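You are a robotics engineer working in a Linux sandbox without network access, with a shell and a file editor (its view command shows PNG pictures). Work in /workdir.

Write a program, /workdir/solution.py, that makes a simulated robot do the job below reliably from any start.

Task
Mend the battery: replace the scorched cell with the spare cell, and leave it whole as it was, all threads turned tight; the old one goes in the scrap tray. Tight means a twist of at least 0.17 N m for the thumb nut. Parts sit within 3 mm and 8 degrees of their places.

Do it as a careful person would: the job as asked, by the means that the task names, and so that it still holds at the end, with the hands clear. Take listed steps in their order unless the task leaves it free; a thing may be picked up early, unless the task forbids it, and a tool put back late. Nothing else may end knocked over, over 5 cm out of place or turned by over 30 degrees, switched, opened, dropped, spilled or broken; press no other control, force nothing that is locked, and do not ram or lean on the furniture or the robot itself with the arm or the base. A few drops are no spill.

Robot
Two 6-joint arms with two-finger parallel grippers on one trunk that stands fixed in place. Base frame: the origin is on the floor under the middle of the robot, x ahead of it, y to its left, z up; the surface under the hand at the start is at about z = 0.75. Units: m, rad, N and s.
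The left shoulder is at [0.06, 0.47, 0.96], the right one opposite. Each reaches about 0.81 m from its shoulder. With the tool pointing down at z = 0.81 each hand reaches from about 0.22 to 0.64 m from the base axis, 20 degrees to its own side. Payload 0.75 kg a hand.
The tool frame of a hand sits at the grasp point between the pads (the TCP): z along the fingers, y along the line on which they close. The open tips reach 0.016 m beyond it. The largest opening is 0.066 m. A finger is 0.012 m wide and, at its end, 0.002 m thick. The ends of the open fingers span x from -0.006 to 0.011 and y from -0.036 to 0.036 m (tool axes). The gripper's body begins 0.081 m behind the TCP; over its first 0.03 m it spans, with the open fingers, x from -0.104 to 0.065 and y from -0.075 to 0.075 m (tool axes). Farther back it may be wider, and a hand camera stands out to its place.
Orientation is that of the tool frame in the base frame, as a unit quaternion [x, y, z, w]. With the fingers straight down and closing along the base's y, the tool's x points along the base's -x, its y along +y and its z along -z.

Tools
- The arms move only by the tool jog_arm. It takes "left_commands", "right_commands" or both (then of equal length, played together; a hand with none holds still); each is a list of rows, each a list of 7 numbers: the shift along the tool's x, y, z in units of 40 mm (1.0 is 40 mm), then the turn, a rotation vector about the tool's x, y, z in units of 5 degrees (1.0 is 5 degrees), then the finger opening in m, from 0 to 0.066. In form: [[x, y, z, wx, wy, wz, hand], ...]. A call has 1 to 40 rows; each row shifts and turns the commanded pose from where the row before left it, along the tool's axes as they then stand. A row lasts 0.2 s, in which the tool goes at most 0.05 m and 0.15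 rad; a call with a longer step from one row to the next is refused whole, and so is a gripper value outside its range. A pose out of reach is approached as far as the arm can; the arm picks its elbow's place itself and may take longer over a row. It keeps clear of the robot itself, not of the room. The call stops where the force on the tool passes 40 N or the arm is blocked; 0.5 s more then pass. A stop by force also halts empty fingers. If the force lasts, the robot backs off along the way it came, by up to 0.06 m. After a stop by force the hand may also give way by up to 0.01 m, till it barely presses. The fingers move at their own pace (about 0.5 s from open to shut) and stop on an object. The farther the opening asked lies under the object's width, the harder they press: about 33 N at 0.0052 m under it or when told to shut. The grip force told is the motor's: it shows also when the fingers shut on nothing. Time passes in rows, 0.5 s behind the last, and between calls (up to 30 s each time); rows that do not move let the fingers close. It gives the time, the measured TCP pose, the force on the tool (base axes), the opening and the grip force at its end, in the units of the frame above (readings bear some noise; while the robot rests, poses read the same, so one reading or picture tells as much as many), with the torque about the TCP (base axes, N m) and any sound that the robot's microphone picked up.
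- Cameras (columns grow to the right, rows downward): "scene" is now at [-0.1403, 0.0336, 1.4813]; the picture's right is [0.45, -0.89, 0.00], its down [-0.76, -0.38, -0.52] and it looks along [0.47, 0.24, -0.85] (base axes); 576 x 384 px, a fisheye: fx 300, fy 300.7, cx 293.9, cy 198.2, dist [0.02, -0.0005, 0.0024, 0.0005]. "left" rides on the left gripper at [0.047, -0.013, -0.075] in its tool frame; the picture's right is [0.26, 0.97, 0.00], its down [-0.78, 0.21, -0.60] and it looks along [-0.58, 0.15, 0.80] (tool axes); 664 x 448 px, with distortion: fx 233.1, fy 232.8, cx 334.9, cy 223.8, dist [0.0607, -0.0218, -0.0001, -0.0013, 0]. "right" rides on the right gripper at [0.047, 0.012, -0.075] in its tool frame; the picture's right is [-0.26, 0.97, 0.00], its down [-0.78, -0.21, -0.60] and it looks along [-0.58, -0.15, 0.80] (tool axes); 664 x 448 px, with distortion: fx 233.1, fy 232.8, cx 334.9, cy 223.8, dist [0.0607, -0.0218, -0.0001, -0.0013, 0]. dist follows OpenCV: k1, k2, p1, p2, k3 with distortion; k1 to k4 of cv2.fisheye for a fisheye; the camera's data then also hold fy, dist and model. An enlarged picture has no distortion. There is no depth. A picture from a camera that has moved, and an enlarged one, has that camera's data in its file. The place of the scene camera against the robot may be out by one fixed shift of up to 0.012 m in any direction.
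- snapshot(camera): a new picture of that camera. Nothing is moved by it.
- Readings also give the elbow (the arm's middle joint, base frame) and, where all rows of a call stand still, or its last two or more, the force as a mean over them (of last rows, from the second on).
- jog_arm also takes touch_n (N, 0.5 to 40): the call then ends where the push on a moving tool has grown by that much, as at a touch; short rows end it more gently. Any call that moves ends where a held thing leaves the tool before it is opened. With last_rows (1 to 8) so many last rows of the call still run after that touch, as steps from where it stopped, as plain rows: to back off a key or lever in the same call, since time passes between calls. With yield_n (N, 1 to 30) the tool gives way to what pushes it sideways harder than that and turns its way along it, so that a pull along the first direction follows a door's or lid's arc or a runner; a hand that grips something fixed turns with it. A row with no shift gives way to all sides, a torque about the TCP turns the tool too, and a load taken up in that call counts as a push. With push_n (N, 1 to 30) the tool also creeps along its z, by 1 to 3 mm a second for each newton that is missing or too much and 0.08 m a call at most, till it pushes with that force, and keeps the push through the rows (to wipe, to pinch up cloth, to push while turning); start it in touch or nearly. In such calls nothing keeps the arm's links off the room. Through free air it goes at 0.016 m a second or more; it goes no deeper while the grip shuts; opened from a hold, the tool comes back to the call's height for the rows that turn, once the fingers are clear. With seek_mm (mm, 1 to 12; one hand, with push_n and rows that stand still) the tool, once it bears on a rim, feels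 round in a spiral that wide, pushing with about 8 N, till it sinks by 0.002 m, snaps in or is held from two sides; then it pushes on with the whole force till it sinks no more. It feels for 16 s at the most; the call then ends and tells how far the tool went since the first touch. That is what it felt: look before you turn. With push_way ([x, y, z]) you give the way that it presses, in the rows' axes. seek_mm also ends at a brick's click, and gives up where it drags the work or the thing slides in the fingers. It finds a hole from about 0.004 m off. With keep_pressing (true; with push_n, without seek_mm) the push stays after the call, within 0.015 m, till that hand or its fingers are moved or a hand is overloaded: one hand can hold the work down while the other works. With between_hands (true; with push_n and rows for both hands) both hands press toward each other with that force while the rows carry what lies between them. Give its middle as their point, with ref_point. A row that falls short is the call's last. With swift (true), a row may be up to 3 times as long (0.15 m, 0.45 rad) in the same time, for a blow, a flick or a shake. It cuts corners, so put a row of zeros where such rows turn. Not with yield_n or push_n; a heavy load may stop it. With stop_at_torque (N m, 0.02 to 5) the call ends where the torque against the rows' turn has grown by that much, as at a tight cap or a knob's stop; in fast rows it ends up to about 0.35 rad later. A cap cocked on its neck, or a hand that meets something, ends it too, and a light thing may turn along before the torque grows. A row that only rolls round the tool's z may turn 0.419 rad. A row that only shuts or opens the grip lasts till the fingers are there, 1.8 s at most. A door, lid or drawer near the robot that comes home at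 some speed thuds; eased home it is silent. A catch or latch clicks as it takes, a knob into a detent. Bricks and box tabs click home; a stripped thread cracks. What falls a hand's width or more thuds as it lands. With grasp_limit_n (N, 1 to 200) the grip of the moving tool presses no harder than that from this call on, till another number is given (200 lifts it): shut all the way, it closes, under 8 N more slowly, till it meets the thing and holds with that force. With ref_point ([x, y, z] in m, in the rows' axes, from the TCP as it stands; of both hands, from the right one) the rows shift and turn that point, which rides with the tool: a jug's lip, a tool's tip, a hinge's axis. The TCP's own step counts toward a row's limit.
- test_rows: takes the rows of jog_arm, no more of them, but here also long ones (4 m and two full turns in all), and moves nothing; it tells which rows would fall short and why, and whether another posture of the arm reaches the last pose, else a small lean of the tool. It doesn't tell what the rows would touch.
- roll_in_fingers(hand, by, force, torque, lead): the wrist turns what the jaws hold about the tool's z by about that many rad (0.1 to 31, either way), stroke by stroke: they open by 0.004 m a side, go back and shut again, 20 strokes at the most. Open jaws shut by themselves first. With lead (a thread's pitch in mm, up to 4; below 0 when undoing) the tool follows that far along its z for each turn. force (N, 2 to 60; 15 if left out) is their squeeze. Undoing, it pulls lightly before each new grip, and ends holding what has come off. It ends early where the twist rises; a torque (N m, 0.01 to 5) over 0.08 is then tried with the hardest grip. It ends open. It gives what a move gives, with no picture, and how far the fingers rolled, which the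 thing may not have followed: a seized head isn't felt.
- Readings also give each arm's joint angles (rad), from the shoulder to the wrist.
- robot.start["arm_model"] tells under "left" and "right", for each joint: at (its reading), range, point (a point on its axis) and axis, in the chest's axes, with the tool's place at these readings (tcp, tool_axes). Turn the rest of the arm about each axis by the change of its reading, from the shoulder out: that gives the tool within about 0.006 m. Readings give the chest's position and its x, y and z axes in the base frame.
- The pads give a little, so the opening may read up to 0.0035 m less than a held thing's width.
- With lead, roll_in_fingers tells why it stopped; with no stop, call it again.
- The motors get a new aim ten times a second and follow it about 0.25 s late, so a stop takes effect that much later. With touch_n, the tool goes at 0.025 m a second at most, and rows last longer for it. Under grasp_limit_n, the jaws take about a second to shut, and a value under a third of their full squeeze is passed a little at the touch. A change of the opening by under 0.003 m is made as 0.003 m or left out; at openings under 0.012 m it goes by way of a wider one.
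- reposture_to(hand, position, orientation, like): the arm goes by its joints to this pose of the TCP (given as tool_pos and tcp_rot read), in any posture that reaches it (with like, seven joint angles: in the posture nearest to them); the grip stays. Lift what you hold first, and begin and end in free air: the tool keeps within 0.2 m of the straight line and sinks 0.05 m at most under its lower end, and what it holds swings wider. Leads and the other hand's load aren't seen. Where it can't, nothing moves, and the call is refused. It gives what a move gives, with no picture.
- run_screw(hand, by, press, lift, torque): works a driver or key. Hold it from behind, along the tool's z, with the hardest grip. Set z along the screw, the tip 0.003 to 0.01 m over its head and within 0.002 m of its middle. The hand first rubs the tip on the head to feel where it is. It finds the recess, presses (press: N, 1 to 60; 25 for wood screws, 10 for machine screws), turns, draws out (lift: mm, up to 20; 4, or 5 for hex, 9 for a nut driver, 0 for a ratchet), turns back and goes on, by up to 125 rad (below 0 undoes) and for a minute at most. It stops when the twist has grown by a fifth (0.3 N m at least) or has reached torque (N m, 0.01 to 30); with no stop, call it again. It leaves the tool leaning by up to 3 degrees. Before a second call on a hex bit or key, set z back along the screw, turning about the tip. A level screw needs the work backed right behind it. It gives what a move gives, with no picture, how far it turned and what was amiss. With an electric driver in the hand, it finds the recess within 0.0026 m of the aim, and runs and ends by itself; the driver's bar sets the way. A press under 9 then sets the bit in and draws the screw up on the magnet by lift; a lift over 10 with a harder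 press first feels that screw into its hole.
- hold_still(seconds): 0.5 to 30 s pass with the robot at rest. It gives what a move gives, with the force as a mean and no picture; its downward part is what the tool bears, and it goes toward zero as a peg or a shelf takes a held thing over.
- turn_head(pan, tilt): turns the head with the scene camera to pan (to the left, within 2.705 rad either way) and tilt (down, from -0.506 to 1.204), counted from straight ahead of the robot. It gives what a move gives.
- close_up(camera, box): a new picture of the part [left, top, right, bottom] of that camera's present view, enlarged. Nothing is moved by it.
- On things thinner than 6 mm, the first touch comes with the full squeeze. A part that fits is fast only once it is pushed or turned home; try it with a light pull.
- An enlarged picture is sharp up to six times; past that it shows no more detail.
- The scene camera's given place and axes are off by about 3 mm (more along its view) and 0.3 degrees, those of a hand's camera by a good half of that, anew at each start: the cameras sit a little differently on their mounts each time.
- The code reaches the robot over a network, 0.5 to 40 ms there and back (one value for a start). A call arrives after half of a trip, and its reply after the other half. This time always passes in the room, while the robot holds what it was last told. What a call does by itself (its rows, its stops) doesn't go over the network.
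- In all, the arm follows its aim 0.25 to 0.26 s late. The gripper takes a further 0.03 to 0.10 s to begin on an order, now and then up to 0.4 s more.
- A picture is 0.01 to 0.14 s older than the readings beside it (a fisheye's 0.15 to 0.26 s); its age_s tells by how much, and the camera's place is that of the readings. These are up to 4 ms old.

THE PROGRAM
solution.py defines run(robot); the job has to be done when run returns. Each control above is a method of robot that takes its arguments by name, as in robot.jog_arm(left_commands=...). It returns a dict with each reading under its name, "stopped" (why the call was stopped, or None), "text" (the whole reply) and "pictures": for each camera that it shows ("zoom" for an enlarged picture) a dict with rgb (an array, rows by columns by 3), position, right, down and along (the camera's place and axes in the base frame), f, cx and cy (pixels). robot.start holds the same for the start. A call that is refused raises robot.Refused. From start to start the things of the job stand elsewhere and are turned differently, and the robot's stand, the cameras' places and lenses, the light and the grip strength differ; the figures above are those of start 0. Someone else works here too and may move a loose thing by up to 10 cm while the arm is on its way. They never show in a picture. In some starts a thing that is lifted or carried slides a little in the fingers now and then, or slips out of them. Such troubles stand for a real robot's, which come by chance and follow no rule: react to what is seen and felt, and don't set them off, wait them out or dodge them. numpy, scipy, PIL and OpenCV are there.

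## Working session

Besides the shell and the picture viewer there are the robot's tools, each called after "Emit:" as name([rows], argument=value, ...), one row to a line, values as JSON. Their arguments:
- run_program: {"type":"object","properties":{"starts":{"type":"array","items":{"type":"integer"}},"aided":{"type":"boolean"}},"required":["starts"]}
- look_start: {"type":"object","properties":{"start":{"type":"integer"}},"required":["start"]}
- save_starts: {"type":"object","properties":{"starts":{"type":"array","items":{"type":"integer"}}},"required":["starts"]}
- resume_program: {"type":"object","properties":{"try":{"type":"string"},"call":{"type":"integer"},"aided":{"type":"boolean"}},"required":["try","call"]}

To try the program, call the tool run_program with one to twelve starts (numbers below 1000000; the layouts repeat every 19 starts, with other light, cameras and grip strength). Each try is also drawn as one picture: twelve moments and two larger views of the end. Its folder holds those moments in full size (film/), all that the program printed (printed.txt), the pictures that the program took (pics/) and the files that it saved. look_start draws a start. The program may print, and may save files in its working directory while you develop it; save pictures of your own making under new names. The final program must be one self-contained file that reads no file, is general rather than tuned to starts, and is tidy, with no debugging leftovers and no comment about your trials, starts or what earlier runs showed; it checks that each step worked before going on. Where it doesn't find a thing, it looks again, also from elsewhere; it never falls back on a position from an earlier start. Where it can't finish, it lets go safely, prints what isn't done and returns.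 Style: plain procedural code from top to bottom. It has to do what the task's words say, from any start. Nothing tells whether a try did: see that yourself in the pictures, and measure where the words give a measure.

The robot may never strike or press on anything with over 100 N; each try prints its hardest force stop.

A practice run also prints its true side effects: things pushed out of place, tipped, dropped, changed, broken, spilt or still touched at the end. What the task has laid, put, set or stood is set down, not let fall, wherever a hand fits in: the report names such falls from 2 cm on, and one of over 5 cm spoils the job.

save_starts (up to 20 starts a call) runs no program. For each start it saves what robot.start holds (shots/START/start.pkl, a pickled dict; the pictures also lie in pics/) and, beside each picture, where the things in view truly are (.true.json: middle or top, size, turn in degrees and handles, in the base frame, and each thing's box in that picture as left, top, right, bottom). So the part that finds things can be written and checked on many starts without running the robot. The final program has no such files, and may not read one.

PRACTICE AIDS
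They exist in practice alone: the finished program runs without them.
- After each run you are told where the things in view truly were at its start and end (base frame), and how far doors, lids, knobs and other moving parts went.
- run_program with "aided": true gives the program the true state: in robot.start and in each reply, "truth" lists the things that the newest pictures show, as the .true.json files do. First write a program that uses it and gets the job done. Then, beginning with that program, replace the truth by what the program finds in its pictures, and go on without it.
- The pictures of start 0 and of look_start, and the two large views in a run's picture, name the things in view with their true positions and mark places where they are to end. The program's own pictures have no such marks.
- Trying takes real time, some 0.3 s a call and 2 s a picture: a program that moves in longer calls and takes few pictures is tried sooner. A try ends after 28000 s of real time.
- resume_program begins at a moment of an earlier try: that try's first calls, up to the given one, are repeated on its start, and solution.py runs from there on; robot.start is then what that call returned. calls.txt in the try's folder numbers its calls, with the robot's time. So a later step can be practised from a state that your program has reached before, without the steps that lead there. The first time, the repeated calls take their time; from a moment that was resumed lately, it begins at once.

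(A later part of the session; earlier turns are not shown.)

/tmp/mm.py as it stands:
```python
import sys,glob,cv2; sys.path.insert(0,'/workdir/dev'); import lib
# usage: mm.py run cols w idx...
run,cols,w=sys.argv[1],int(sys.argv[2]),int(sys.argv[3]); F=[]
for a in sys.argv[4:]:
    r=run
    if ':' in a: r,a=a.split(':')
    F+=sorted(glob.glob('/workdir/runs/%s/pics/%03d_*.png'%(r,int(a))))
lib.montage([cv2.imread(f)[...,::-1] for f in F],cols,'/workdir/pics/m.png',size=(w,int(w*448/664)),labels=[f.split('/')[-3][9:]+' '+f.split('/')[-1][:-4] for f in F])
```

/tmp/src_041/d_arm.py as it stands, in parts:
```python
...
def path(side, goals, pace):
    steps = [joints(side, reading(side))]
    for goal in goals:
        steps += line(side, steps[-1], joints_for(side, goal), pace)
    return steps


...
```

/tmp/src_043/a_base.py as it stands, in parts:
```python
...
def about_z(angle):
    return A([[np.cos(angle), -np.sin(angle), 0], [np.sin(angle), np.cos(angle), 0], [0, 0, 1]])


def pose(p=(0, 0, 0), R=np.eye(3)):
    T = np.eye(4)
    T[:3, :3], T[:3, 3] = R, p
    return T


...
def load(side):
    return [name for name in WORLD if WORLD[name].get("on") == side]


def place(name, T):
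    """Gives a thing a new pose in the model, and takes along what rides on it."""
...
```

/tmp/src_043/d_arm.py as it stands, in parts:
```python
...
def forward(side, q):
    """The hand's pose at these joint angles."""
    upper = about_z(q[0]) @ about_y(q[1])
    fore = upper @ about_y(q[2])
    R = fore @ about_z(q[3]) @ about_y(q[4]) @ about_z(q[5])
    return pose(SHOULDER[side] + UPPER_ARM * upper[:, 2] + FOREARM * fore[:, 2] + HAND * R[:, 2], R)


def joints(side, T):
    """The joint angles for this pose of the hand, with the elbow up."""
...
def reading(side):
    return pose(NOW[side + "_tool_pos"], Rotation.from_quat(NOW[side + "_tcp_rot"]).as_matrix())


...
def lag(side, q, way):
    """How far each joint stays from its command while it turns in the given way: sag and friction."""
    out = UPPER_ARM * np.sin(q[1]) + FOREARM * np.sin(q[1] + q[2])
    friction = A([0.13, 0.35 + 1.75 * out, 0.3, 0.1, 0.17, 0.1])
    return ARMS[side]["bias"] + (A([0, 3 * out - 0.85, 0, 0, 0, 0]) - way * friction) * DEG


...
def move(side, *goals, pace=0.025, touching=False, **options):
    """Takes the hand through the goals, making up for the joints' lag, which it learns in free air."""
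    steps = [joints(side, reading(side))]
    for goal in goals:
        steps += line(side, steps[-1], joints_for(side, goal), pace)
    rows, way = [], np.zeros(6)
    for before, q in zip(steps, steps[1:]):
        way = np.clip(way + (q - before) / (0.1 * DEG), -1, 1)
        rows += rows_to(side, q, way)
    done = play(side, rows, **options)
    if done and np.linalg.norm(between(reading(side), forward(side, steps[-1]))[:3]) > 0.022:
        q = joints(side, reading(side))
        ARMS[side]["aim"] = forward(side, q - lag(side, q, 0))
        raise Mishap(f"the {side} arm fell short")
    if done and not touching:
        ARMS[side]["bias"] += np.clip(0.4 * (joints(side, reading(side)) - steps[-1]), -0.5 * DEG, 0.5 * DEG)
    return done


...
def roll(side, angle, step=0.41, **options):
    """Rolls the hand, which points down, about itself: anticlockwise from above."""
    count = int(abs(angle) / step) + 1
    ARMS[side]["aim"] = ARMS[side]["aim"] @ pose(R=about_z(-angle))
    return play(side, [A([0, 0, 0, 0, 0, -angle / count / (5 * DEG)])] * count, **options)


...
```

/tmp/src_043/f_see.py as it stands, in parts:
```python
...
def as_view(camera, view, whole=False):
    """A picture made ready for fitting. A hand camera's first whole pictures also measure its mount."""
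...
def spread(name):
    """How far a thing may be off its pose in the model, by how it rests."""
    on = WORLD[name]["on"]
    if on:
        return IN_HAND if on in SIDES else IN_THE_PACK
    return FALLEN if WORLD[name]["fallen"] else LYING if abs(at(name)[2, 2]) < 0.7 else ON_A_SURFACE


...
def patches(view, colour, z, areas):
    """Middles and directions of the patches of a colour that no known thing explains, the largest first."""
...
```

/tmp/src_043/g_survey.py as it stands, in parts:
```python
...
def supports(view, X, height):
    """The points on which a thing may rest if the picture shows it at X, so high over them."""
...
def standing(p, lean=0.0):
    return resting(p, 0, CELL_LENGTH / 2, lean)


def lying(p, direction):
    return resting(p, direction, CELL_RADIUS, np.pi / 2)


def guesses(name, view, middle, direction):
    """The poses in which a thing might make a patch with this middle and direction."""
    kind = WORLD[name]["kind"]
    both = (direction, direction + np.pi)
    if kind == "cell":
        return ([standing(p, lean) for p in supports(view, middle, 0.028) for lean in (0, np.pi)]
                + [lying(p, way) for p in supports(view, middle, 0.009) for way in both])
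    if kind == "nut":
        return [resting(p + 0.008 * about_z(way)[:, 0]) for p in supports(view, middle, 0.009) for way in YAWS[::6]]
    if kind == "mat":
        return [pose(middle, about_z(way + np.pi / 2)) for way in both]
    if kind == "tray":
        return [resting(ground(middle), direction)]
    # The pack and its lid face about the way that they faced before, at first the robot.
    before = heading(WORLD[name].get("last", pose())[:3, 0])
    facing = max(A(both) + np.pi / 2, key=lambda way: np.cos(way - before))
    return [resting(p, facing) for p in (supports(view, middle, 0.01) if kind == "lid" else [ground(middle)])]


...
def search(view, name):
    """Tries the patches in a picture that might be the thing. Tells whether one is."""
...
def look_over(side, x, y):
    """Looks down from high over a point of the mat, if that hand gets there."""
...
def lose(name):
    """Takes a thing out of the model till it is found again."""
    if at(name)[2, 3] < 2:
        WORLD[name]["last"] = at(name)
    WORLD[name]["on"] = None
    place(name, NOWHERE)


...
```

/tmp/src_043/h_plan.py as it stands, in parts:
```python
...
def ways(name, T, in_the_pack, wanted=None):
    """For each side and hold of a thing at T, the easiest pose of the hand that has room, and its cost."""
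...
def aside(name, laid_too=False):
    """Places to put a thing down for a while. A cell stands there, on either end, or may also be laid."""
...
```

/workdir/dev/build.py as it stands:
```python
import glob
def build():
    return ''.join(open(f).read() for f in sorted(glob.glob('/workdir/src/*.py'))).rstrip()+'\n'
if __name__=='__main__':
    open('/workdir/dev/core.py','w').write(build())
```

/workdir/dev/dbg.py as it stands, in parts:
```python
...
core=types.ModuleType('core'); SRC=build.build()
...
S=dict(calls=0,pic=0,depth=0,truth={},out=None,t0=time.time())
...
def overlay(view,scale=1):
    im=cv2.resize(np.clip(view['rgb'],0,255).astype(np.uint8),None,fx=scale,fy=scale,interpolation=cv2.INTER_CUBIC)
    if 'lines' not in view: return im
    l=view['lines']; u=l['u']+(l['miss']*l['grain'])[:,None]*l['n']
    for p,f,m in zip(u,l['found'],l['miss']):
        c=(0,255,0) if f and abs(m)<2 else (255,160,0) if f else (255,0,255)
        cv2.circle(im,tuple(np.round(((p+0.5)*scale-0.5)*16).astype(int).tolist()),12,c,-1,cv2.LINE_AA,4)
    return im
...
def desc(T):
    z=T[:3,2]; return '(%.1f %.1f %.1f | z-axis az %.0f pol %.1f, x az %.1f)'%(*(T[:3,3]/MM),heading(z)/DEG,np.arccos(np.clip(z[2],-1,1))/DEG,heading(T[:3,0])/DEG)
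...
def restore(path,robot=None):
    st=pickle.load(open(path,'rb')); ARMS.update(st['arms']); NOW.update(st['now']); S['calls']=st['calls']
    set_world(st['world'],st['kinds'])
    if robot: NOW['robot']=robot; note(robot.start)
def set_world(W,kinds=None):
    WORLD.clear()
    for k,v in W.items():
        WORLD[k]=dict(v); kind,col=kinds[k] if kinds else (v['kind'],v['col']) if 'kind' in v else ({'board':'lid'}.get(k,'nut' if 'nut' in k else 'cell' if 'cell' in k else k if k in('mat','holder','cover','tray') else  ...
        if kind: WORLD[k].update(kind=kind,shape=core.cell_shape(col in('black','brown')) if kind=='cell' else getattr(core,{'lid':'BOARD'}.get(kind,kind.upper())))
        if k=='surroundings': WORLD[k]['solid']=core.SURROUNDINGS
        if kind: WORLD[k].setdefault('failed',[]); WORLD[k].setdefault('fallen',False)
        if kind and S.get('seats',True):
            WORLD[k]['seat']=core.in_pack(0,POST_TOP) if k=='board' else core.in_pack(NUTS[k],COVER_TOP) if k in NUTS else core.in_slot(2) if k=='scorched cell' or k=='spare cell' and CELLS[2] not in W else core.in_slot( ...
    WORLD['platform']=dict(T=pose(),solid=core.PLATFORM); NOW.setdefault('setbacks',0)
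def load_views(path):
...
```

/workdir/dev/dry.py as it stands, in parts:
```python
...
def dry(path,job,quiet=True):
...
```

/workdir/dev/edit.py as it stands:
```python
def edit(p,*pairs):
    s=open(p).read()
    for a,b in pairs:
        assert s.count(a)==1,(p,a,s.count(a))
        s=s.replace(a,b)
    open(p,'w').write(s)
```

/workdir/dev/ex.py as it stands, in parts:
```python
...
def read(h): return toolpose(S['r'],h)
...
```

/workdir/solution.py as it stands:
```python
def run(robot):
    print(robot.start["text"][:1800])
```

```bash
cd /workdir && export OMP_NUM_THREADS=1 && python - <<'E'
exec(open('dev/edit.py').read())
edit('src/d_arm.py',('''        q = joints(side, reading(side))
        ARMS[side]["aim"] = forward(side, q - lag(side, q, 0))
        raise''','''        q = joints(side, reading(side))
        ARMS[side]["bias"] = np.zeros(6)
        ARMS[side]["aim"] = forward(side, q - lag(side, q, 0))
        raise'''))
E
ls runs/044_start300/*.pkl | tr '\n' ' '; sed -n 1,45p dev/dbg.py | cut -c1-170; python /tmp/mm.py 043_start300 4 400 366 369 372 373 378 381 384 385
```

```text
runs/044_start300/cp_find_scorched.pkl runs/044_start300/cp_keep_room_for_the_lid.pkl runs/044_start300/cp_measure_the_hands.pkl runs/044_start300/cp_put_in_board.pkl runs/044_start300/cp_put_in_spare.pkl runs/044_start300/cp_put_on_Nblack.pkl runs/044_start300/cp_put_on_Nred.pkl runs/044_start300/cp_scrap_the_old_cell.pkl runs/044_start300/cp_survey.pkl runs/044_start300/cp_take_hands_clear.pkl runs/044_start300/cp_take_off_Nblack.pkl runs/044_start300/cp_take_off_Nred.pkl runs/044_start300/cp_take_off_the_lid.pkl """Development wrapper: logging, overlays, truth comparison, checkpoints."""
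import os, sys, pickle, time, traceback
import numpy as np, cv2
sys.path.insert(0,'/workdir/dev')
import build, types
core=types.ModuleType('core'); SRC=build.build()
open('core_used.py','w').write(SRC) if 'runs' in os.getcwd() else None
exec(compile(SRC,'core_used.py','exec'),core.__dict__)
globals().update({k:v for k,v in core.__dict__.items() if not k.startswith('__')})
np.set_printoptions(precision=1,suppress=True,linewidth=220)
U=np.repeat([MM,DEG],3)
S=dict(calls=0,pic=0,depth=0,truth={},out=None,t0=time.time())
def log(*a):
    if S['out'] is None: S['out']=open('out.txt','a')
    print('%4d %6.1f'%(S['calls'],NOW.get('time',0))+'  '*S['depth'],*a,file=S['out'],flush=True)
class Spy:
    def __init__(s,r): s.r=r; s.start=r.start; s.Refused=r.Refused
    def __getattr__(s,n):
        f=getattr(s.r,n)
        def g(**k):
            r=f(**k); S['calls']+=1
            for t in r.get('truth') or []: S['truth'][t['name']+('' if t['name'] not in('thumb nut','lithium cell') else str(round(t['centre'][1],2)))]=t
            if r.get('truth'): S['last_truth']=r['truth']
            if 'seek_mm' in k: log('SEEK',r['text'][:420].replace('\n',' / '))
            if r.get('stopped'): log('STOPPED',n,r['stopped'])
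            snd=[l for l in r['text'].split('\n') if 'sound' in l.lower() or 'heard' in l.lower()]
            if snd: log('SOUND',snd)
            return r
        return g
def overlay(view,scale=1):
    im=cv2.resize(np.clip(view['rgb'],0,255).astype(np.uint8),None,fx=scale,fy=scale,interpolation=cv2.INTER_CUBIC)
    if 'lines' not in view: return im
    l=view['lines']; u=l['u']+(l['miss']*l['grain'])[:,None]*l['n']
    for p,f,m in zip(u,l['found'],l['miss']):
        c=(0,255,0) if f and abs(m)<2 else (255,160,0) if f else (255,0,255)
        cv2.circle(im,tuple(np.round(((p+0.5)*scale-0.5)*16).astype(int).tolist()),12,c,-1,cv2.LINE_AA,4)
    return im
def poses(): return {k:dict({j:x for j,x in v.items() if j not in('shape','T')},T=v['T'].copy(),on=v.get('on'),kind=v.get('kind'),col=v['shape'][0]['colour'] if v.get('sh
def keep(views,tag=''):
    os.makedirs('ov',exist_ok=True); n=S['pic']; S['pic']+=1
    for i,v in enumerate(views):
        cv2.imwrite('ov/%03d_%d.jpg'%(n,i),overlay(v)[...,::-1],[cv2.IMWRITE_JPEG_QUALITY,88])
    vs=[dict({k:x for k,x in v.items() if k not in('lines','free')},rgb=cv2.imencode('.png',np.clip(v['rgb']+0.5,0,255).astype(np.uint8))[1]) for v in views]
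    pickle.dump(dict(views=vs,world=poses(),before=S.get('before'),tag=tag,now={k:v for k,v in NOW.items() if k.startswith(('left_','right_'))},truth=S.get('last_truth'))
    return n
```

View /workdir/pics/m.png

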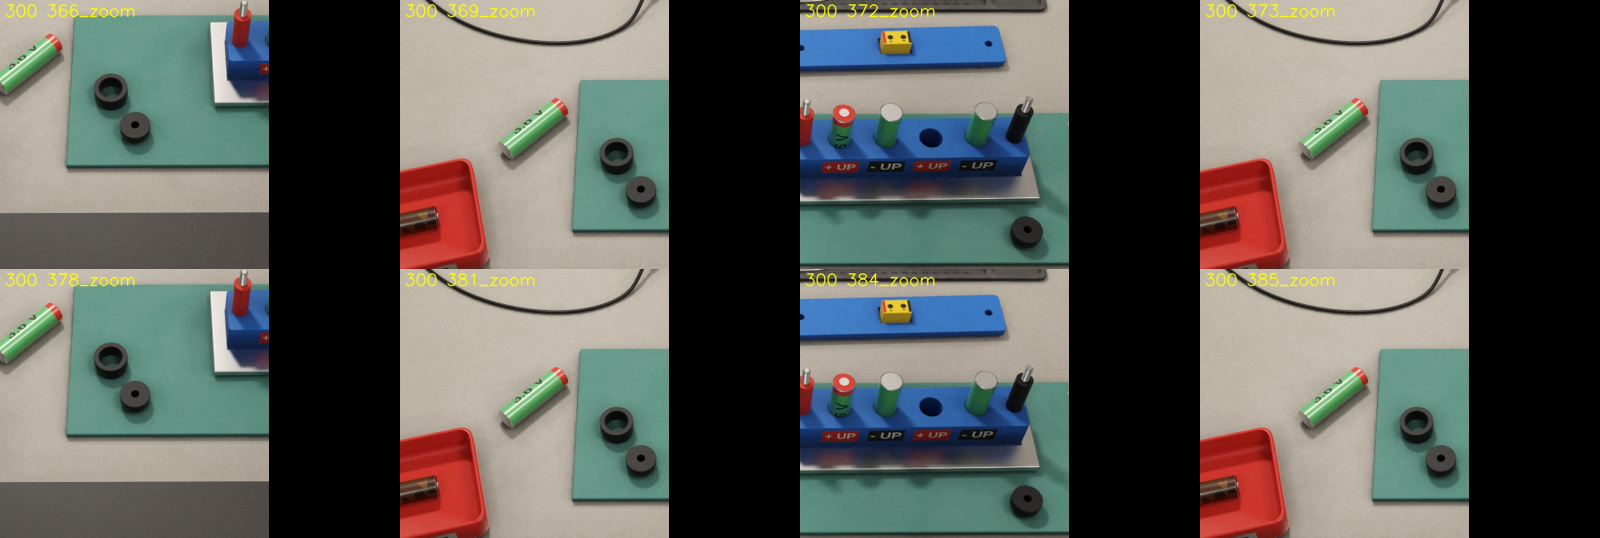

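```bash
cd /workdir && export OMP_NUM_THREADS=1 && grep -n "def restore" -A12 dev/dbg.py | cut -c1-200; mkdir -p /tmp/w && cat > /tmp/t46.py <<'E'
import sys,json,os; sys.path.insert(0,'/workdir/dev'); os.chdir('/tmp/w')
from dbg import *
import dbg
dbg.S['out']=sys.stdout
restore('/workdir/runs/044_start300/cp_scrap_the_old_cell.pkl')
def ld(n):
    v=json.load(open('/workdir/runs/043_start300/pics/%s.json'%n)); v['rgb']=cv2.imread('/workdir/runs/043_start300/pics/%s.png'%n)[...,::-1]; return core.as_view('scene',v)
ov=ld('365_zoom'); z=ld('369_zoom'); NOW['setbacks']=2
core.close_up=lambda *a:z
name='spare cell'; core.lose(name); WORLD[name]['fallen']=True
P=core.patches(ov,'green',0.762,(150,2500)); print([(p[0]/MM,p[1]/DEG) for p in P])
for T in core.guesses(name,ov,*P[0]):
    place(name,T); t=core.fit([z],[name],{name:spread(name)},FAR); a=desc(at(name))
    t2=core.fit([dict(z,close=True)],[name],{name:spread(name)},CLOSE)
    print(desc(T),'->',a,t,'->',desc(at(name)),t2)
print(core.search(ov,name))
E
python /tmp/t46.py 2>&1 | cut -c1-220
```

```text
90:def restore(path,robot=None):
91-    st=pickle.load(open(path,'rb')); ARMS.update(st['arms']); NOW.update(st['now']); S['calls']=st['calls']
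92-    set_world(st['world'],st['kinds'])
93-    if robot: NOW['robot']=robot; note(robot.start)
94-def set_world(W,kinds=None):
95-    WORLD.clear()
96-    for k,v in W.items():
97-        WORLD[k]=dict(v); kind,col=kinds[k] if kinds else (v['kind'],v['col']) if 'kind' in v else ({'board':'lid'}.get(k,'nut' if 'nut' in k else 'cell' if 'cell' in k else k if k in('mat','holder
98-        if kind: WORLD[k].update(kind=kind,shape=core.cell_shape(col in('black','brown')) if kind=='cell' else getattr(core,{'lid':'BOARD'}.get(kind,kind.upper())))
99-        if k=='surroundings': WORLD[k]['solid']=core.SURROUNDINGS
100-        if kind: WORLD[k].setdefault('failed',[]); WORLD[k].setdefault('fallen',False)
101-        if kind and S.get('seats',True):
102-            WORLD[k]['seat']=core.in_pack(0,POST_TOP) if k=='board' else core.in_pack(NUTS[k],COVER_TOP) if k in NUTS else core.in_slot(2) if k=='scorched cell' or k=='spare cell' and CELLS[2] not
[(array([340., 110., 762.]), 135.0)]
(329.5 107.5 782.5 | z-axis az 0 pol 0.0, x az 0.0) -> (329.1 107.7 782.5 | z-axis az -80 pol 3.4, x az -0.2) {'spare cell': (3, 162)} -> (328.5 107.5 782.3 | z-axis az -56 pol 5.1, x az 0.9) {'spare cell': (45, 162)}
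(329.5 107.5 782.5 | z-axis az 0 pol 180.0, x az 180.0) -> (326.3 109.4 780.6 | z-axis az 34 pol 174.9, x az -180.0) {'spare cell': (10, 128)} -> (325.9 109.6 780.1 | z-axis az 46 pol 175.6, x az 179.2) {'spare cell': (2
(342.0 110.5 759.0 | z-axis az 135 pol 90.0, x az 135.0) -> (337.8 112.5 756.4 | z-axis az 135 pol 91.4, x az -46.4) {'spare cell': (35, 148)} -> (338.2 112.8 756.9 | z-axis az 135 pol 89.8, x az 46.2) {'spare cell': (97
(342.0 110.5 759.0 | z-axis az -45 pol 90.0, x az -45.0) -> (341.4 107.7 757.8 | z-axis az -44 pol 90.3, x az -168.5) {'spare cell': (49, 142)} -> (343.4 108.3 755.8 | z-axis az -45 pol 89.1, x az 42.2) {'spare cell': (1
False
```

```bash
cd /workdir && export OMP_NUM_THREADS=1 && cat >> /tmp/t46.py <<'E'
I=[]
for T in core.guesses(name,ov,*P[0])[3:]:
    place(name,T); t=core.fit([z],[name],{name:spread(name)},FAR); I.append(overlay(z,2)); print('A',t)
    zz=dict(z,close=True)
    for sp in (CLOSE,CLOSE,NEAR):
        t2=core.fit([zz],[name],{name:spread(name)},sp); print('A',t2,desc(at(name))); I.append(overlay(zz,2))
h=I[0].shape[0]
cv2.imwrite('/workdir/pics/m.png',np.hstack([i[h//4:3*h//4,h//4:3*h//4] for i in I])[...,::-1])
E
python /tmp/t46.py 2>&1 | grep "^A" | cut -c1-220
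```

```text
A {'spare cell': (49, 141)}
A {'spare cell': (86, 145)} (335.3 106.7 767.2 | z-axis az -44 pol 91.1, x az 51.2)
A {'spare cell': (70, 148)} (336.1 107.2 766.6 | z-axis az -45 pol 92.4, x az 52.8)
A {'spare cell': (95, 142)} (337.3 107.1 765.1 | z-axis az -44 pol 90.8, x az 47.5)
A {'spare cell': (34, 149)}
A {'spare cell': (90, 151)} (332.2 111.4 765.9 | z-axis az 136 pol 88.3, x az 51.5)
A {'spare cell': (103, 153)} (333.6 111.7 764.1 | z-axis az 138 pol 86.1, x az -170.8)
A {'spare cell': (99, 154)} (333.7 111.6 764.0 | z-axis az 137 pol 87.0, x az 66.5)
A {'spare cell': (47, 141)}
A {'spare cell': (81, 143)} (334.6 106.6 768.8 | z-axis az -44 pol 91.6, x az 52.0)
A {'spare cell': (75, 142)} (335.6 106.7 766.5 | z-axis az -44 pol 91.1, x az 54.1)
A {'spare cell': (99, 142)} (337.0 107.0 765.7 | z-axis az -44 pol 89.9, x az -133.4)
A {'spare cell': (34, 149)}
A {'spare cell': (89, 151)} (331.7 111.3 766.7 | z-axis az 137 pol 88.1, x az 51.9)
A {'spare cell': (103, 153)} (333.5 111.7 764.2 | z-axis az 138 pol 86.0, x az -172.0)
A {'spare cell': (100, 156)} (333.7 111.7 763.9 | z-axis az 137 pol 87.0, x az 67.3)
A {'spare cell': (47, 140)}
A {'spare cell': (81, 142)} (334.2 106.5 769.4 | z-axis az -44 pol 92.4, x az 55.6)
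A {'spare cell': (69, 141)} (334.7 106.5 767.5 | z-axis az -43 pol 92.2, x az 53.8)
A {'spare cell': (95, 142)} (336.5 106.9 766.3 | z-axis az -43 pol 91.5, x az 49.0)
```

View /workdir/pics/m.png

```text
read_image /workdir/pics/m.png failed: ret.returncode=1, ret.stderr=b'convert: the picture is 11520x576 pixels; each side may be at most 4096\n'
```

```bash
cd /workdir && export OMP_NUM_THREADS=1 && sed -i 's/\*P\[0\])\[3:\]/*P[0])[3:4]/' /tmp/t46.py && python /tmp/t46.py 2>&1 | cut -c1-30,100-260 | head -12; python -c "
import cv2; i=cv2.imread('pics/m.png'); print(i.shape); cv2.imwrite('pics/m.png',cv2.resize(i,None,fx=0.75,fy=0.75,interpolation=cv2.INTER_AREA))"
```

```text
[(array([340., 110., 762.]), 1
(329.5 107.5 782.5 | z-axis azx az -0.2) {'spare cell': (3, 162)} -> (328.5 107.5 782.3 | z-axis az -56 pol 5.1, x az 0.9) {'spare cell': (45, 162)}
(329.5 107.5 782.5 | z-axis az4.9, x az -180.0) {'spare cell': (10, 128)} -> (325.9 109.6 780.1 | z-axis az 46 pol 175.6, x az 179.2) {'spare cell': (27, 125)}
(342.0 110.5 759.0 | z-axis az91.4, x az -46.4) {'spare cell': (35, 148)} -> (338.2 112.8 756.9 | z-axis az 135 pol 89.8, x az 46.2) {'spare cell': (97, 151)}
(342.0 110.5 759.0 | z-axis az90.3, x az -168.5) {'spare cell': (49, 142)} -> (343.4 108.3 755.8 | z-axis az -45 pol 89.1, x az 42.2) {'spare cell': (105, 150)}
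False
A {'spare cell': (49, 141)}
A {'spare cell': (86, 145)} (3
A {'spare cell': (70, 148)} (3
A {'spare cell': (95, 142)} (3
(576, 2304, 3)
```

View /workdir/pics/m.png

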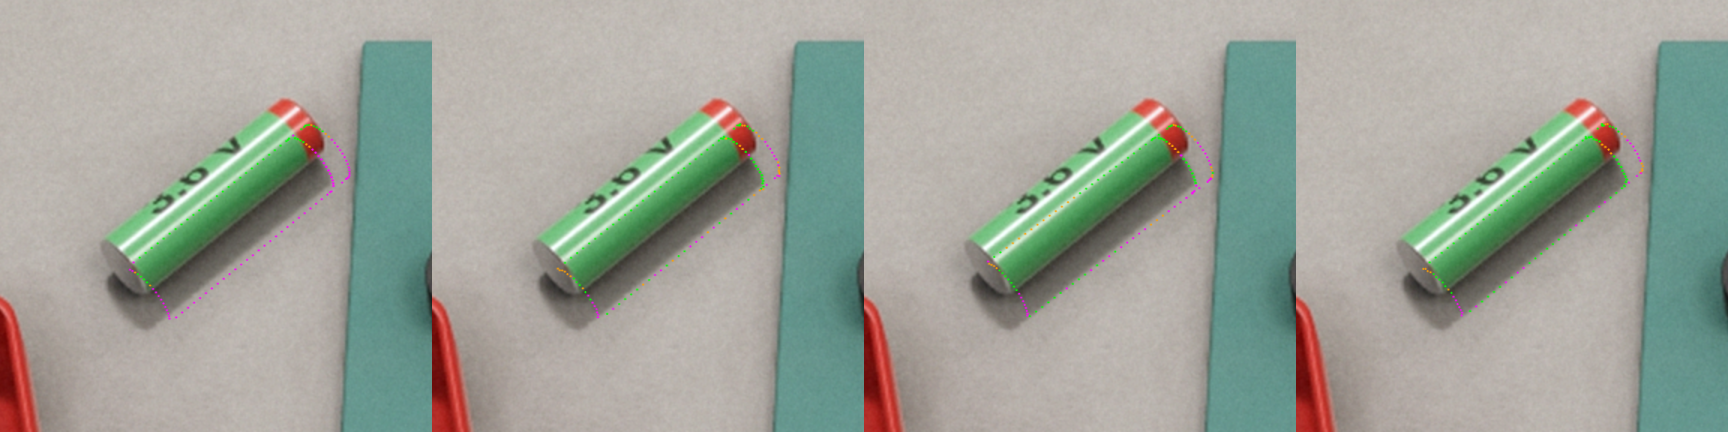

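```bash
cd /workdir && export OMP_NUM_THREADS=1 && python - <<'E'
exec(open('dev/edit.py').read())
edit('src/g_survey.py',('''    if kind == "cell":
        return ([standing(p, lean) for p in supports(view, middle, 0.028) for lean in (0, np.pi)]
                + [lying(p, way) for p in supports(view, middle, 0.009) for way in both])
''','''    if kind == "cell":
        # A streak of glare may leave only one half of it coloured.
        shifts = np.outer([0, -0.005, 0.005], about_z(direction)[:, 1])
        return ([standing(p, lean) for p in supports(view, middle, 0.028) for lean in (0, np.pi)]
                + [lying(p + shift, way) for p in supports(view, middle, 0.009) for way in both for shift in shifts])
'''))
E
head -15 /tmp/t46.py > /tmp/t47.py; echo "print(desc(at(name)))" >> /tmp/t47.py; python /tmp/t47.py 2>&1 | sed 's/| z-axis//g;s/spare cell//g;s/, x az [-0-9.]*//g' | cut -c1-200
```

```text
[(array([340., 110., 762.]), 135.0)]
(329.5 107.5 782.5  az 0 pol 0.0) -> (329.1 107.7 782.5  az -80 pol 3.4) {'': (3, 162)} -> (328.5 107.5 782.3  az -56 pol 5.1) {'': (45, 162)}
(329.5 107.5 782.5  az 0 pol 180.0) -> (326.3 109.4 780.6  az 34 pol 174.9) {'': (10, 128)} -> (325.9 109.6 780.1  az 46 pol 175.6) {'': (27, 125)}
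(342.0 110.5 759.0  az 135 pol 90.0) -> (337.8 112.5 756.4  az 135 pol 91.4) {'': (35, 148)} -> (338.2 112.8 756.9  az 135 pol 89.8) {'': (97, 151)}
(345.5 114.0 759.0  az 135 pol 90.0) -> (344.5 119.3 759.0  az 138 pol 86.8) {'': (67, 156)} -> (344.2 119.3 759.2  az 137 pol 87.9) {'': (121, 154)}
(338.4 106.9 759.0  az 135 pol 90.0) -> (336.4 112.2 758.3  az 135 pol 91.0) {'': (34, 148)} -> (337.4 112.6 758.1  az 135 pol 89.9) {'': (97, 148)}
(342.0 110.5 759.0  az -45 pol 90.0) -> (341.4 107.7 757.8  az -44 pol 90.3) {'': (49, 142)} -> (343.4 108.3 755.8  az -45 pol 89.1) {'': (105, 150)}
(345.5 114.0 759.0  az -45 pol 90.0) -> (348.8 114.7 759.4  az -43 pol 92.0) {'': (108, 142)} -> (348.8 114.7 759.4  az -43 pol 91.9) {'': (137, 142)}
(338.4 106.9 759.0  az -45 pol 90.0) -> (340.0 107.5 759.8  az -44 pol 90.7) {'': (49, 142)} -> (342.2 108.1 757.7  az -45 pol 89.6) {'': (107, 149)}
(342.2 108.1 757.7  az -45 pol 89.6)
```

```bash
cd /workdir && export OMP_NUM_THREADS=1 && cat > dev/grid.py <<'E'
# dry runs with the whole scene shifted against the robot
import sys,os; sys.path.insert(0,'/workdir/dev'); os.chdir('/tmp/w')
import dry,dbg
from dbg import *
class F:
    def __init__(s): s.L=[];s.b=''
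    def write(s,t):
        s.b+=t
        if s.b.endswith('\n'): s.L.append(s.b); s.b=''
    def flush(s): pass
run,x,y=sys.argv[1],float(sys.argv[2]),float(sys.argv[3]); f=dbg.S['out']=F(); core.print=lambda *a:None
def job():
    d=np.round((A([x,y])-at('holder')[:2,3]+[0,-0.01])/0.05)*0.05
    for n in list(WORLD):
        if n not in('platform','scene','left','right') and not WORLD[n].get('on'): place(n,pose([*d,0])@at(n))
    NOW['free']=np.roll(NOW['free'],np.int32(np.round(d/PLAN_STEP)),(0,1)); NOW['free'][PLAN[...,0]<0.19]=0; NOW['home']=at('holder')
    core.measure=None
    for side,yy in (("left", 0.12), ("right", -0.03)):
        assert any(core.look_over(side,xx,yy) for xx in (-0.05,-0.1,0.0)),'no look'
    for step in core.STEPS[2:]: 
        f.step=step[0]; getattr(core,step[1].__name__ if step[1].__name__!='g' else '')(*step[2])
try: r='ok %.0f s'%dry.dry('/workdir/runs/%s/cp_measure_the_hands.pkl'%run,job)
except (core.Mishap,AssertionError) as e: r='FAIL %s: %s'%(getattr(f,'step',''),e)
print(run[9:],x,y,r,' '.join('%s%d'%(l.split('post')[1].split()[0][0],float(l.split('[')[1].split()[0])) for l in f.L if 'ROOM' in l)[-16:],sum('PLAN spare' in l for l in f.L),sum('PLAN scorched' in l for l in f.L))
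E
for r in 044_start312 044_start316; do for xy in "0.5 -0.16" "0.5 -0.06" "0.5 -0.01" "0.5 -0.21" "0.35 -0.21" "0.35 -0.01" "0.45 -0.21" "0.3 -0.11" "0.3 -0.16" "0.3 -0.06"; do echo $r $xy; done; done | xargs -P2 -L1 python dev/grid.py 2>&1 | cut -c1-170 | tail -30
```

```text
312 0.5 -0.06 ok 934 s  r0 r0 l-35 l-35 1 2
312 0.5 -0.16 ok 878 s  r0 r0 r-25 r-25 1 2
312 0.5 -0.01 ok 1439 s 5 r-15 l-15 l-15 1 2
312 0.5 -0.21 ok 494 s 0 r0 r0 r0 r0 r0 1 2
312 0.35 -0.01 ok 501 s 0 r0 r0 r0 l0 l0 1 2
312 0.35 -0.21 ok 490 s 0 r0 r0 r0 r0 r0 1 2
312 0.45 -0.21 ok 492 s 0 r0 r0 r0 r0 r0 1 2
312 0.3 -0.11 ok 508 s 0 r0 r0 r0 r0 r0 1 2
312 0.3 -0.16 ok 504 s 0 r0 r0 r0 r0 r0 1 2
316 0.5 -0.16 FAIL put in the spare cell: no hand has a way to move the spare cell r-20 r0 0 2
312 0.3 -0.06 FAIL take off the nut on the black post: no hand has a way to move the nut on the black post r0 r0 0 0
316 0.5 -0.06 ok 1009 s  r0 r0 l-35 l-35 3 2
316 0.5 -0.01 ok 1396 s 5 r-15 l-20 l-20 3 2
316 0.5 -0.21 FAIL put in the spare cell: no hand has a way to move the spare cell r0 r0 0 2
316 0.35 -0.21 ok 535 s 0 r0 r0 r0 r0 r0 3 2
316 0.35 -0.01 ok 542 s 0 r0 r0 r0 l0 l0 3 2
316 0.45 -0.21 FAIL put in the spare cell: no hand has a way to move the spare cell r0 r0 0 2
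316 0.3 -0.11 ok 544 s 0 r0 r0 r0 r0 r0 3 2
316 0.3 -0.16 ok 537 s 0 r0 r0 r0 r0 r0 3 2
316 0.3 -0.06 FAIL take off the nut on the black post: no hand has a way to move the nut on the black post r0 r0 0 0
```

```bash
cd /workdir && export OMP_NUM_THREADS=1 && cp dev/grid.py /tmp/g2.py && cat >> /tmp/g2.py <<'E'
for l in f.L:
    if 'PLAN' in l or 'ROOM' in l: print(' '.join(l.split())[:200])
n='nut on the black post'
print(desc(at('holder')),desc(at('mat')),desc(at('room for the lid')))
sp=core.aside(n); print(len(sp)); 
here=core.ways(n,at(n),WORLD[n]['on']=='holder'); print(here.keys(),WORLD[n]['on'],WORLD[n].get('way'))
print([ (tuple(np.round(s[1][:2,3]/MM)),len(core.ways(n,s[1],False,here))) for s in sp[:30]])
E
python /tmp/g2.py 044_start312 0.3 -0.06 2>&1 | sed 's/np.float64//g' | cut -c1-900
```

```text
312 0.3 -0.06 FAIL take off the nut on the black post: no hand has a way to move the nut on the black post r0 r0 0 0
18 16.8 PLAN board 10 right from (302.3 -60.0 860.5 yaw -0 lean -0 q [59 42 73 0 65 60]) to mat (436.5 -100.0 779.5 yaw -0 lean -0 q [45 59 59 0 62 45]) True cpu 0.2
18 16.8 ROOM nut on the red post right [ 0. -97.8 226.2]
53 86.7 PLAN nut on the red post 80 right from (300.2 28.0 905.1 yaw -134 lean 0 q [ 64 56 39 0 85 -162]) to mat (238.0 78.0 775.0 yaw -90 lean -0 q [ 72 71 36 0 73 162]) True cpu 0.9
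60 103.8 ROOM nut on the black post right [ 0. -36.6 215.4]
(299.8 -60.0 756.0 | z-axis az -162 pol 0.0, x az -0.3) (280.0 -29.8 756.0 | z-axis az -173 pol 0.0, x az -0.2) (434.0 -100.0 750.0 | z-axis az -90 pol 0.0, x az -0.3)
80
dict_keys([('right', (0.0)), ('right', (-0.2617993877991494)), ('right', (-0.3490658503988659)), ('right', (-0.4363323129985824)), ('right', (-0.5235987755982988)), ('left', (-0.6108652381980153)), ('right', (-0.6108652381980153)), ('left', (-0.5235987755982988))]) right ('right', (0.0))
[(((280.0), (-200.0)), 0), (((238.0), (-194.0)), 0), (((310.0), (-198.0)), 0), (((250.0), (-198.0)), 0), (((238.0), (-190.0)), 0), (((308.0), (92.0)), 2), (((312.0), (94.0)), 2), (((234.0), (-130.0)), 0), (((234.0), (-160.0)), 0), (((234.0), (-100.0)), 0), (((320.0), (110.0)), 2), (((234.0), (-70.0)), 0), (((234.0), (-40.0)), 0), (((250.0), (-190.0)), 0), (((310.0), (78.0)), 2), (((298.0), (78.0)), 2), (((234.0), (-10.0)), 0), (((308.0), (110.0)), 2), (((324.0), (140.0)), 2), (((232.0), (140.0)), 2), (((280.0), (-190.0)), 0), (((310.0), (-190.0)), 0), (((436.0), (50.0)), 3), (((428.0), (66.0)), 3), (((394.0), (92.0)), 2), (((400.0), (90.0)), 2), (((250.0), (110.0)), 2), (((388.0), (110.0)), 2), (((398.0), (78.0)), 2), (((430.0), (80.0)), 3)]
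```

```bash
cd /workdir && export OMP_NUM_THREADS=1 && sed -i "s/f.step=step\[0\]; getattr.*/f.step=step[0]; core.persist(getattr(core,step[1].__name__),step[2])/" dev/grid.py && sed -i "s/sum('PLAN scorched' in l for l in f.L))/sum('PLAN scorched' in l for l in f.L),'recov',sum('RECOVER' in l for l in f.L))/" dev/grid.py && (for r in 044_start312 044_start313; do for xy in "0.3 -0.06" "0.3 -0.01" "0.3 -0.21" "0.35 0.04" "0.45 0.04" "0.4 -0.26"; do echo $r $xy; done; done; for r in 044_start315 044_start318; do for xy in "0.5 -0.16" "0.5 -0.06" "0.35 -0.21" "0.35 -0.01"; do echo $r $xy; done; done) | xargs -P2 -L1 python dev/grid.py 2>&1 | cut -c1-170 | tail -30
```

```text
    f.step=step[0]; core.persist(getattr(core,step[1].__name__),step[2])
                    ~~~~~~~~~~~~^^^^^^^^^^^^^^^^^^^^^^^^^^^^^^^^^^^^^^^^
  File "/workdir/dev/dbg.py", line 139, in g
    log('STEP',step.__name__,*args); r=f(step,args); checkpoint(step.__name__+''.join('_'+short(a) for a in args)); return r
                                       ~^^^^^^^^^^^
  File "core_used.py", line 1702, in persist
  File "/workdir/dev/dbg.py", line 51, in g
    try: r=f(*a,**k)
           ~^^^^^^^^
  File "/workdir/dev/dbg.py", line 51, in g
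    try: r=f(*a,**k)
           ~^^^^^^^^
  File "core_used.py", line 1669, in check_the_hands
  File "core_used.py", line 1660, in find_in_hand
  File "core_used.py", line 803, in picture
  File "/workdir/dev/dbg.py", line 19, in __getattr__
    f=getattr(s.r,n)
AttributeError: 'Fake' object has no attribute 'snapshot'
313 0.35 0.04 ok 564 s 0 r0 r0 r0 l0 l0 3 2 recov 0
313 0.45 0.04 ok 999 s  l-35 l-35 l0 l0 3 2 recov 0
313 0.4 -0.26 ok 540 s 0 r0 r0 r0 r0 r0 3 2 recov 0
315 0.5 -0.16 ok 867 s  r0 r0 r-20 r-20 1 2 recov 0
315 0.5 -0.06 ok 968 s  r0 r0 l-30 l-30 1 2 recov 0
315 0.35 -0.21 ok 490 s 0 r0 r0 r0 r0 r0 1 2 recov 0
315 0.35 -0.01 ok 498 s 0 r0 r0 r0 l0 l0 1 2 recov 0
318 0.5 -0.16 ok 877 s  r0 r0 r-25 r-25 1 2 recov 0
318 0.5 -0.06 ok 954 s  r0 r0 l-35 l-35 2 2 recov 0
318 0.35 -0.21 ok 491 s 0 r0 r0 r0 r0 r0 1 2 recov 0
318 0.35 -0.01 ok 496 s 0 r0 r0 r0 l0 l0 1 2 recov 0
313 0.3 -0.21 FAIL put in the spare cell: it went wrong too often r0 r0 0 2 recov 6
```

```bash
cd /workdir && export OMP_NUM_THREADS=1 && sed -i "s/    core.measure=None/    core.find_in_hand=lambda *a:0/" dev/grid.py && (for r in 044_start312 044_start318; do for xy in "0.3 -0.06" "0.3 -0.01" "0.3 -0.21" "0.35 0.04" ; do echo $r $xy; done; done) | xargs -P2 -L1 python dev/grid.py 2>&1 | cut -c1-170 | tail -12
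```

```text
312 0.3 -0.01 ok 520 s 0 r0 r0 r0 l0 l0 1 2 recov 6
312 0.3 -0.06 ok 514 s 0 r0 r0 r0 r0 r0 1 2 recov 6
312 0.3 -0.21 ok 494 s 0 r0 r0 r0 r0 r0 1 2 recov 0
312 0.35 0.04 ok 507 s 0 r0 r0 r0 l0 l0 1 2 recov 0
318 0.3 -0.01 ok 517 s 0 r0 r0 r0 l0 l0 1 2 recov 6
318 0.3 -0.06 ok 495 s 0 r0 r0 r0 r0 r0 1 2 recov 6
318 0.3 -0.21 ok 497 s 0 r0 r0 r0 r0 r0 1 2 recov 0
318 0.35 0.04 ok 503 s 0 r0 r0 r0 l0 l0 1 2 recov 0
```

```bash
cd /workdir && export OMP_NUM_THREADS=1 && rm -rf /tmp/src_046 && cp -r src /tmp/src_046 && python -c "import sys; sys.path.insert(0,'dev'); import build; open('solution.py','w').write(build.build())" && awk 'length>120{print "long",FNR}' solution.py; diff runs/043_start300/solution.py solution.py | grep -c '^[<>]'; python -c "import solution; print([s[0] for s in solution.STEPS])"; rm -rf __pycache__; md5sum solution.py
```

```text
52
['find the things', 'measure the hands', 'find a place for the lid', 'take off the nut on the red post', 'take off the nut on the black post', 'take off the lid', 'find the scorched cell', 'lay the scorched cell in the tray', 'put in the spare cell', 'put the lid on', 'put on and tighten the nut on the black post', 'put on and tighten the nut on the red post']
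aa25574edc9af86b14d9ce2c4ef2d488  solution.py
```

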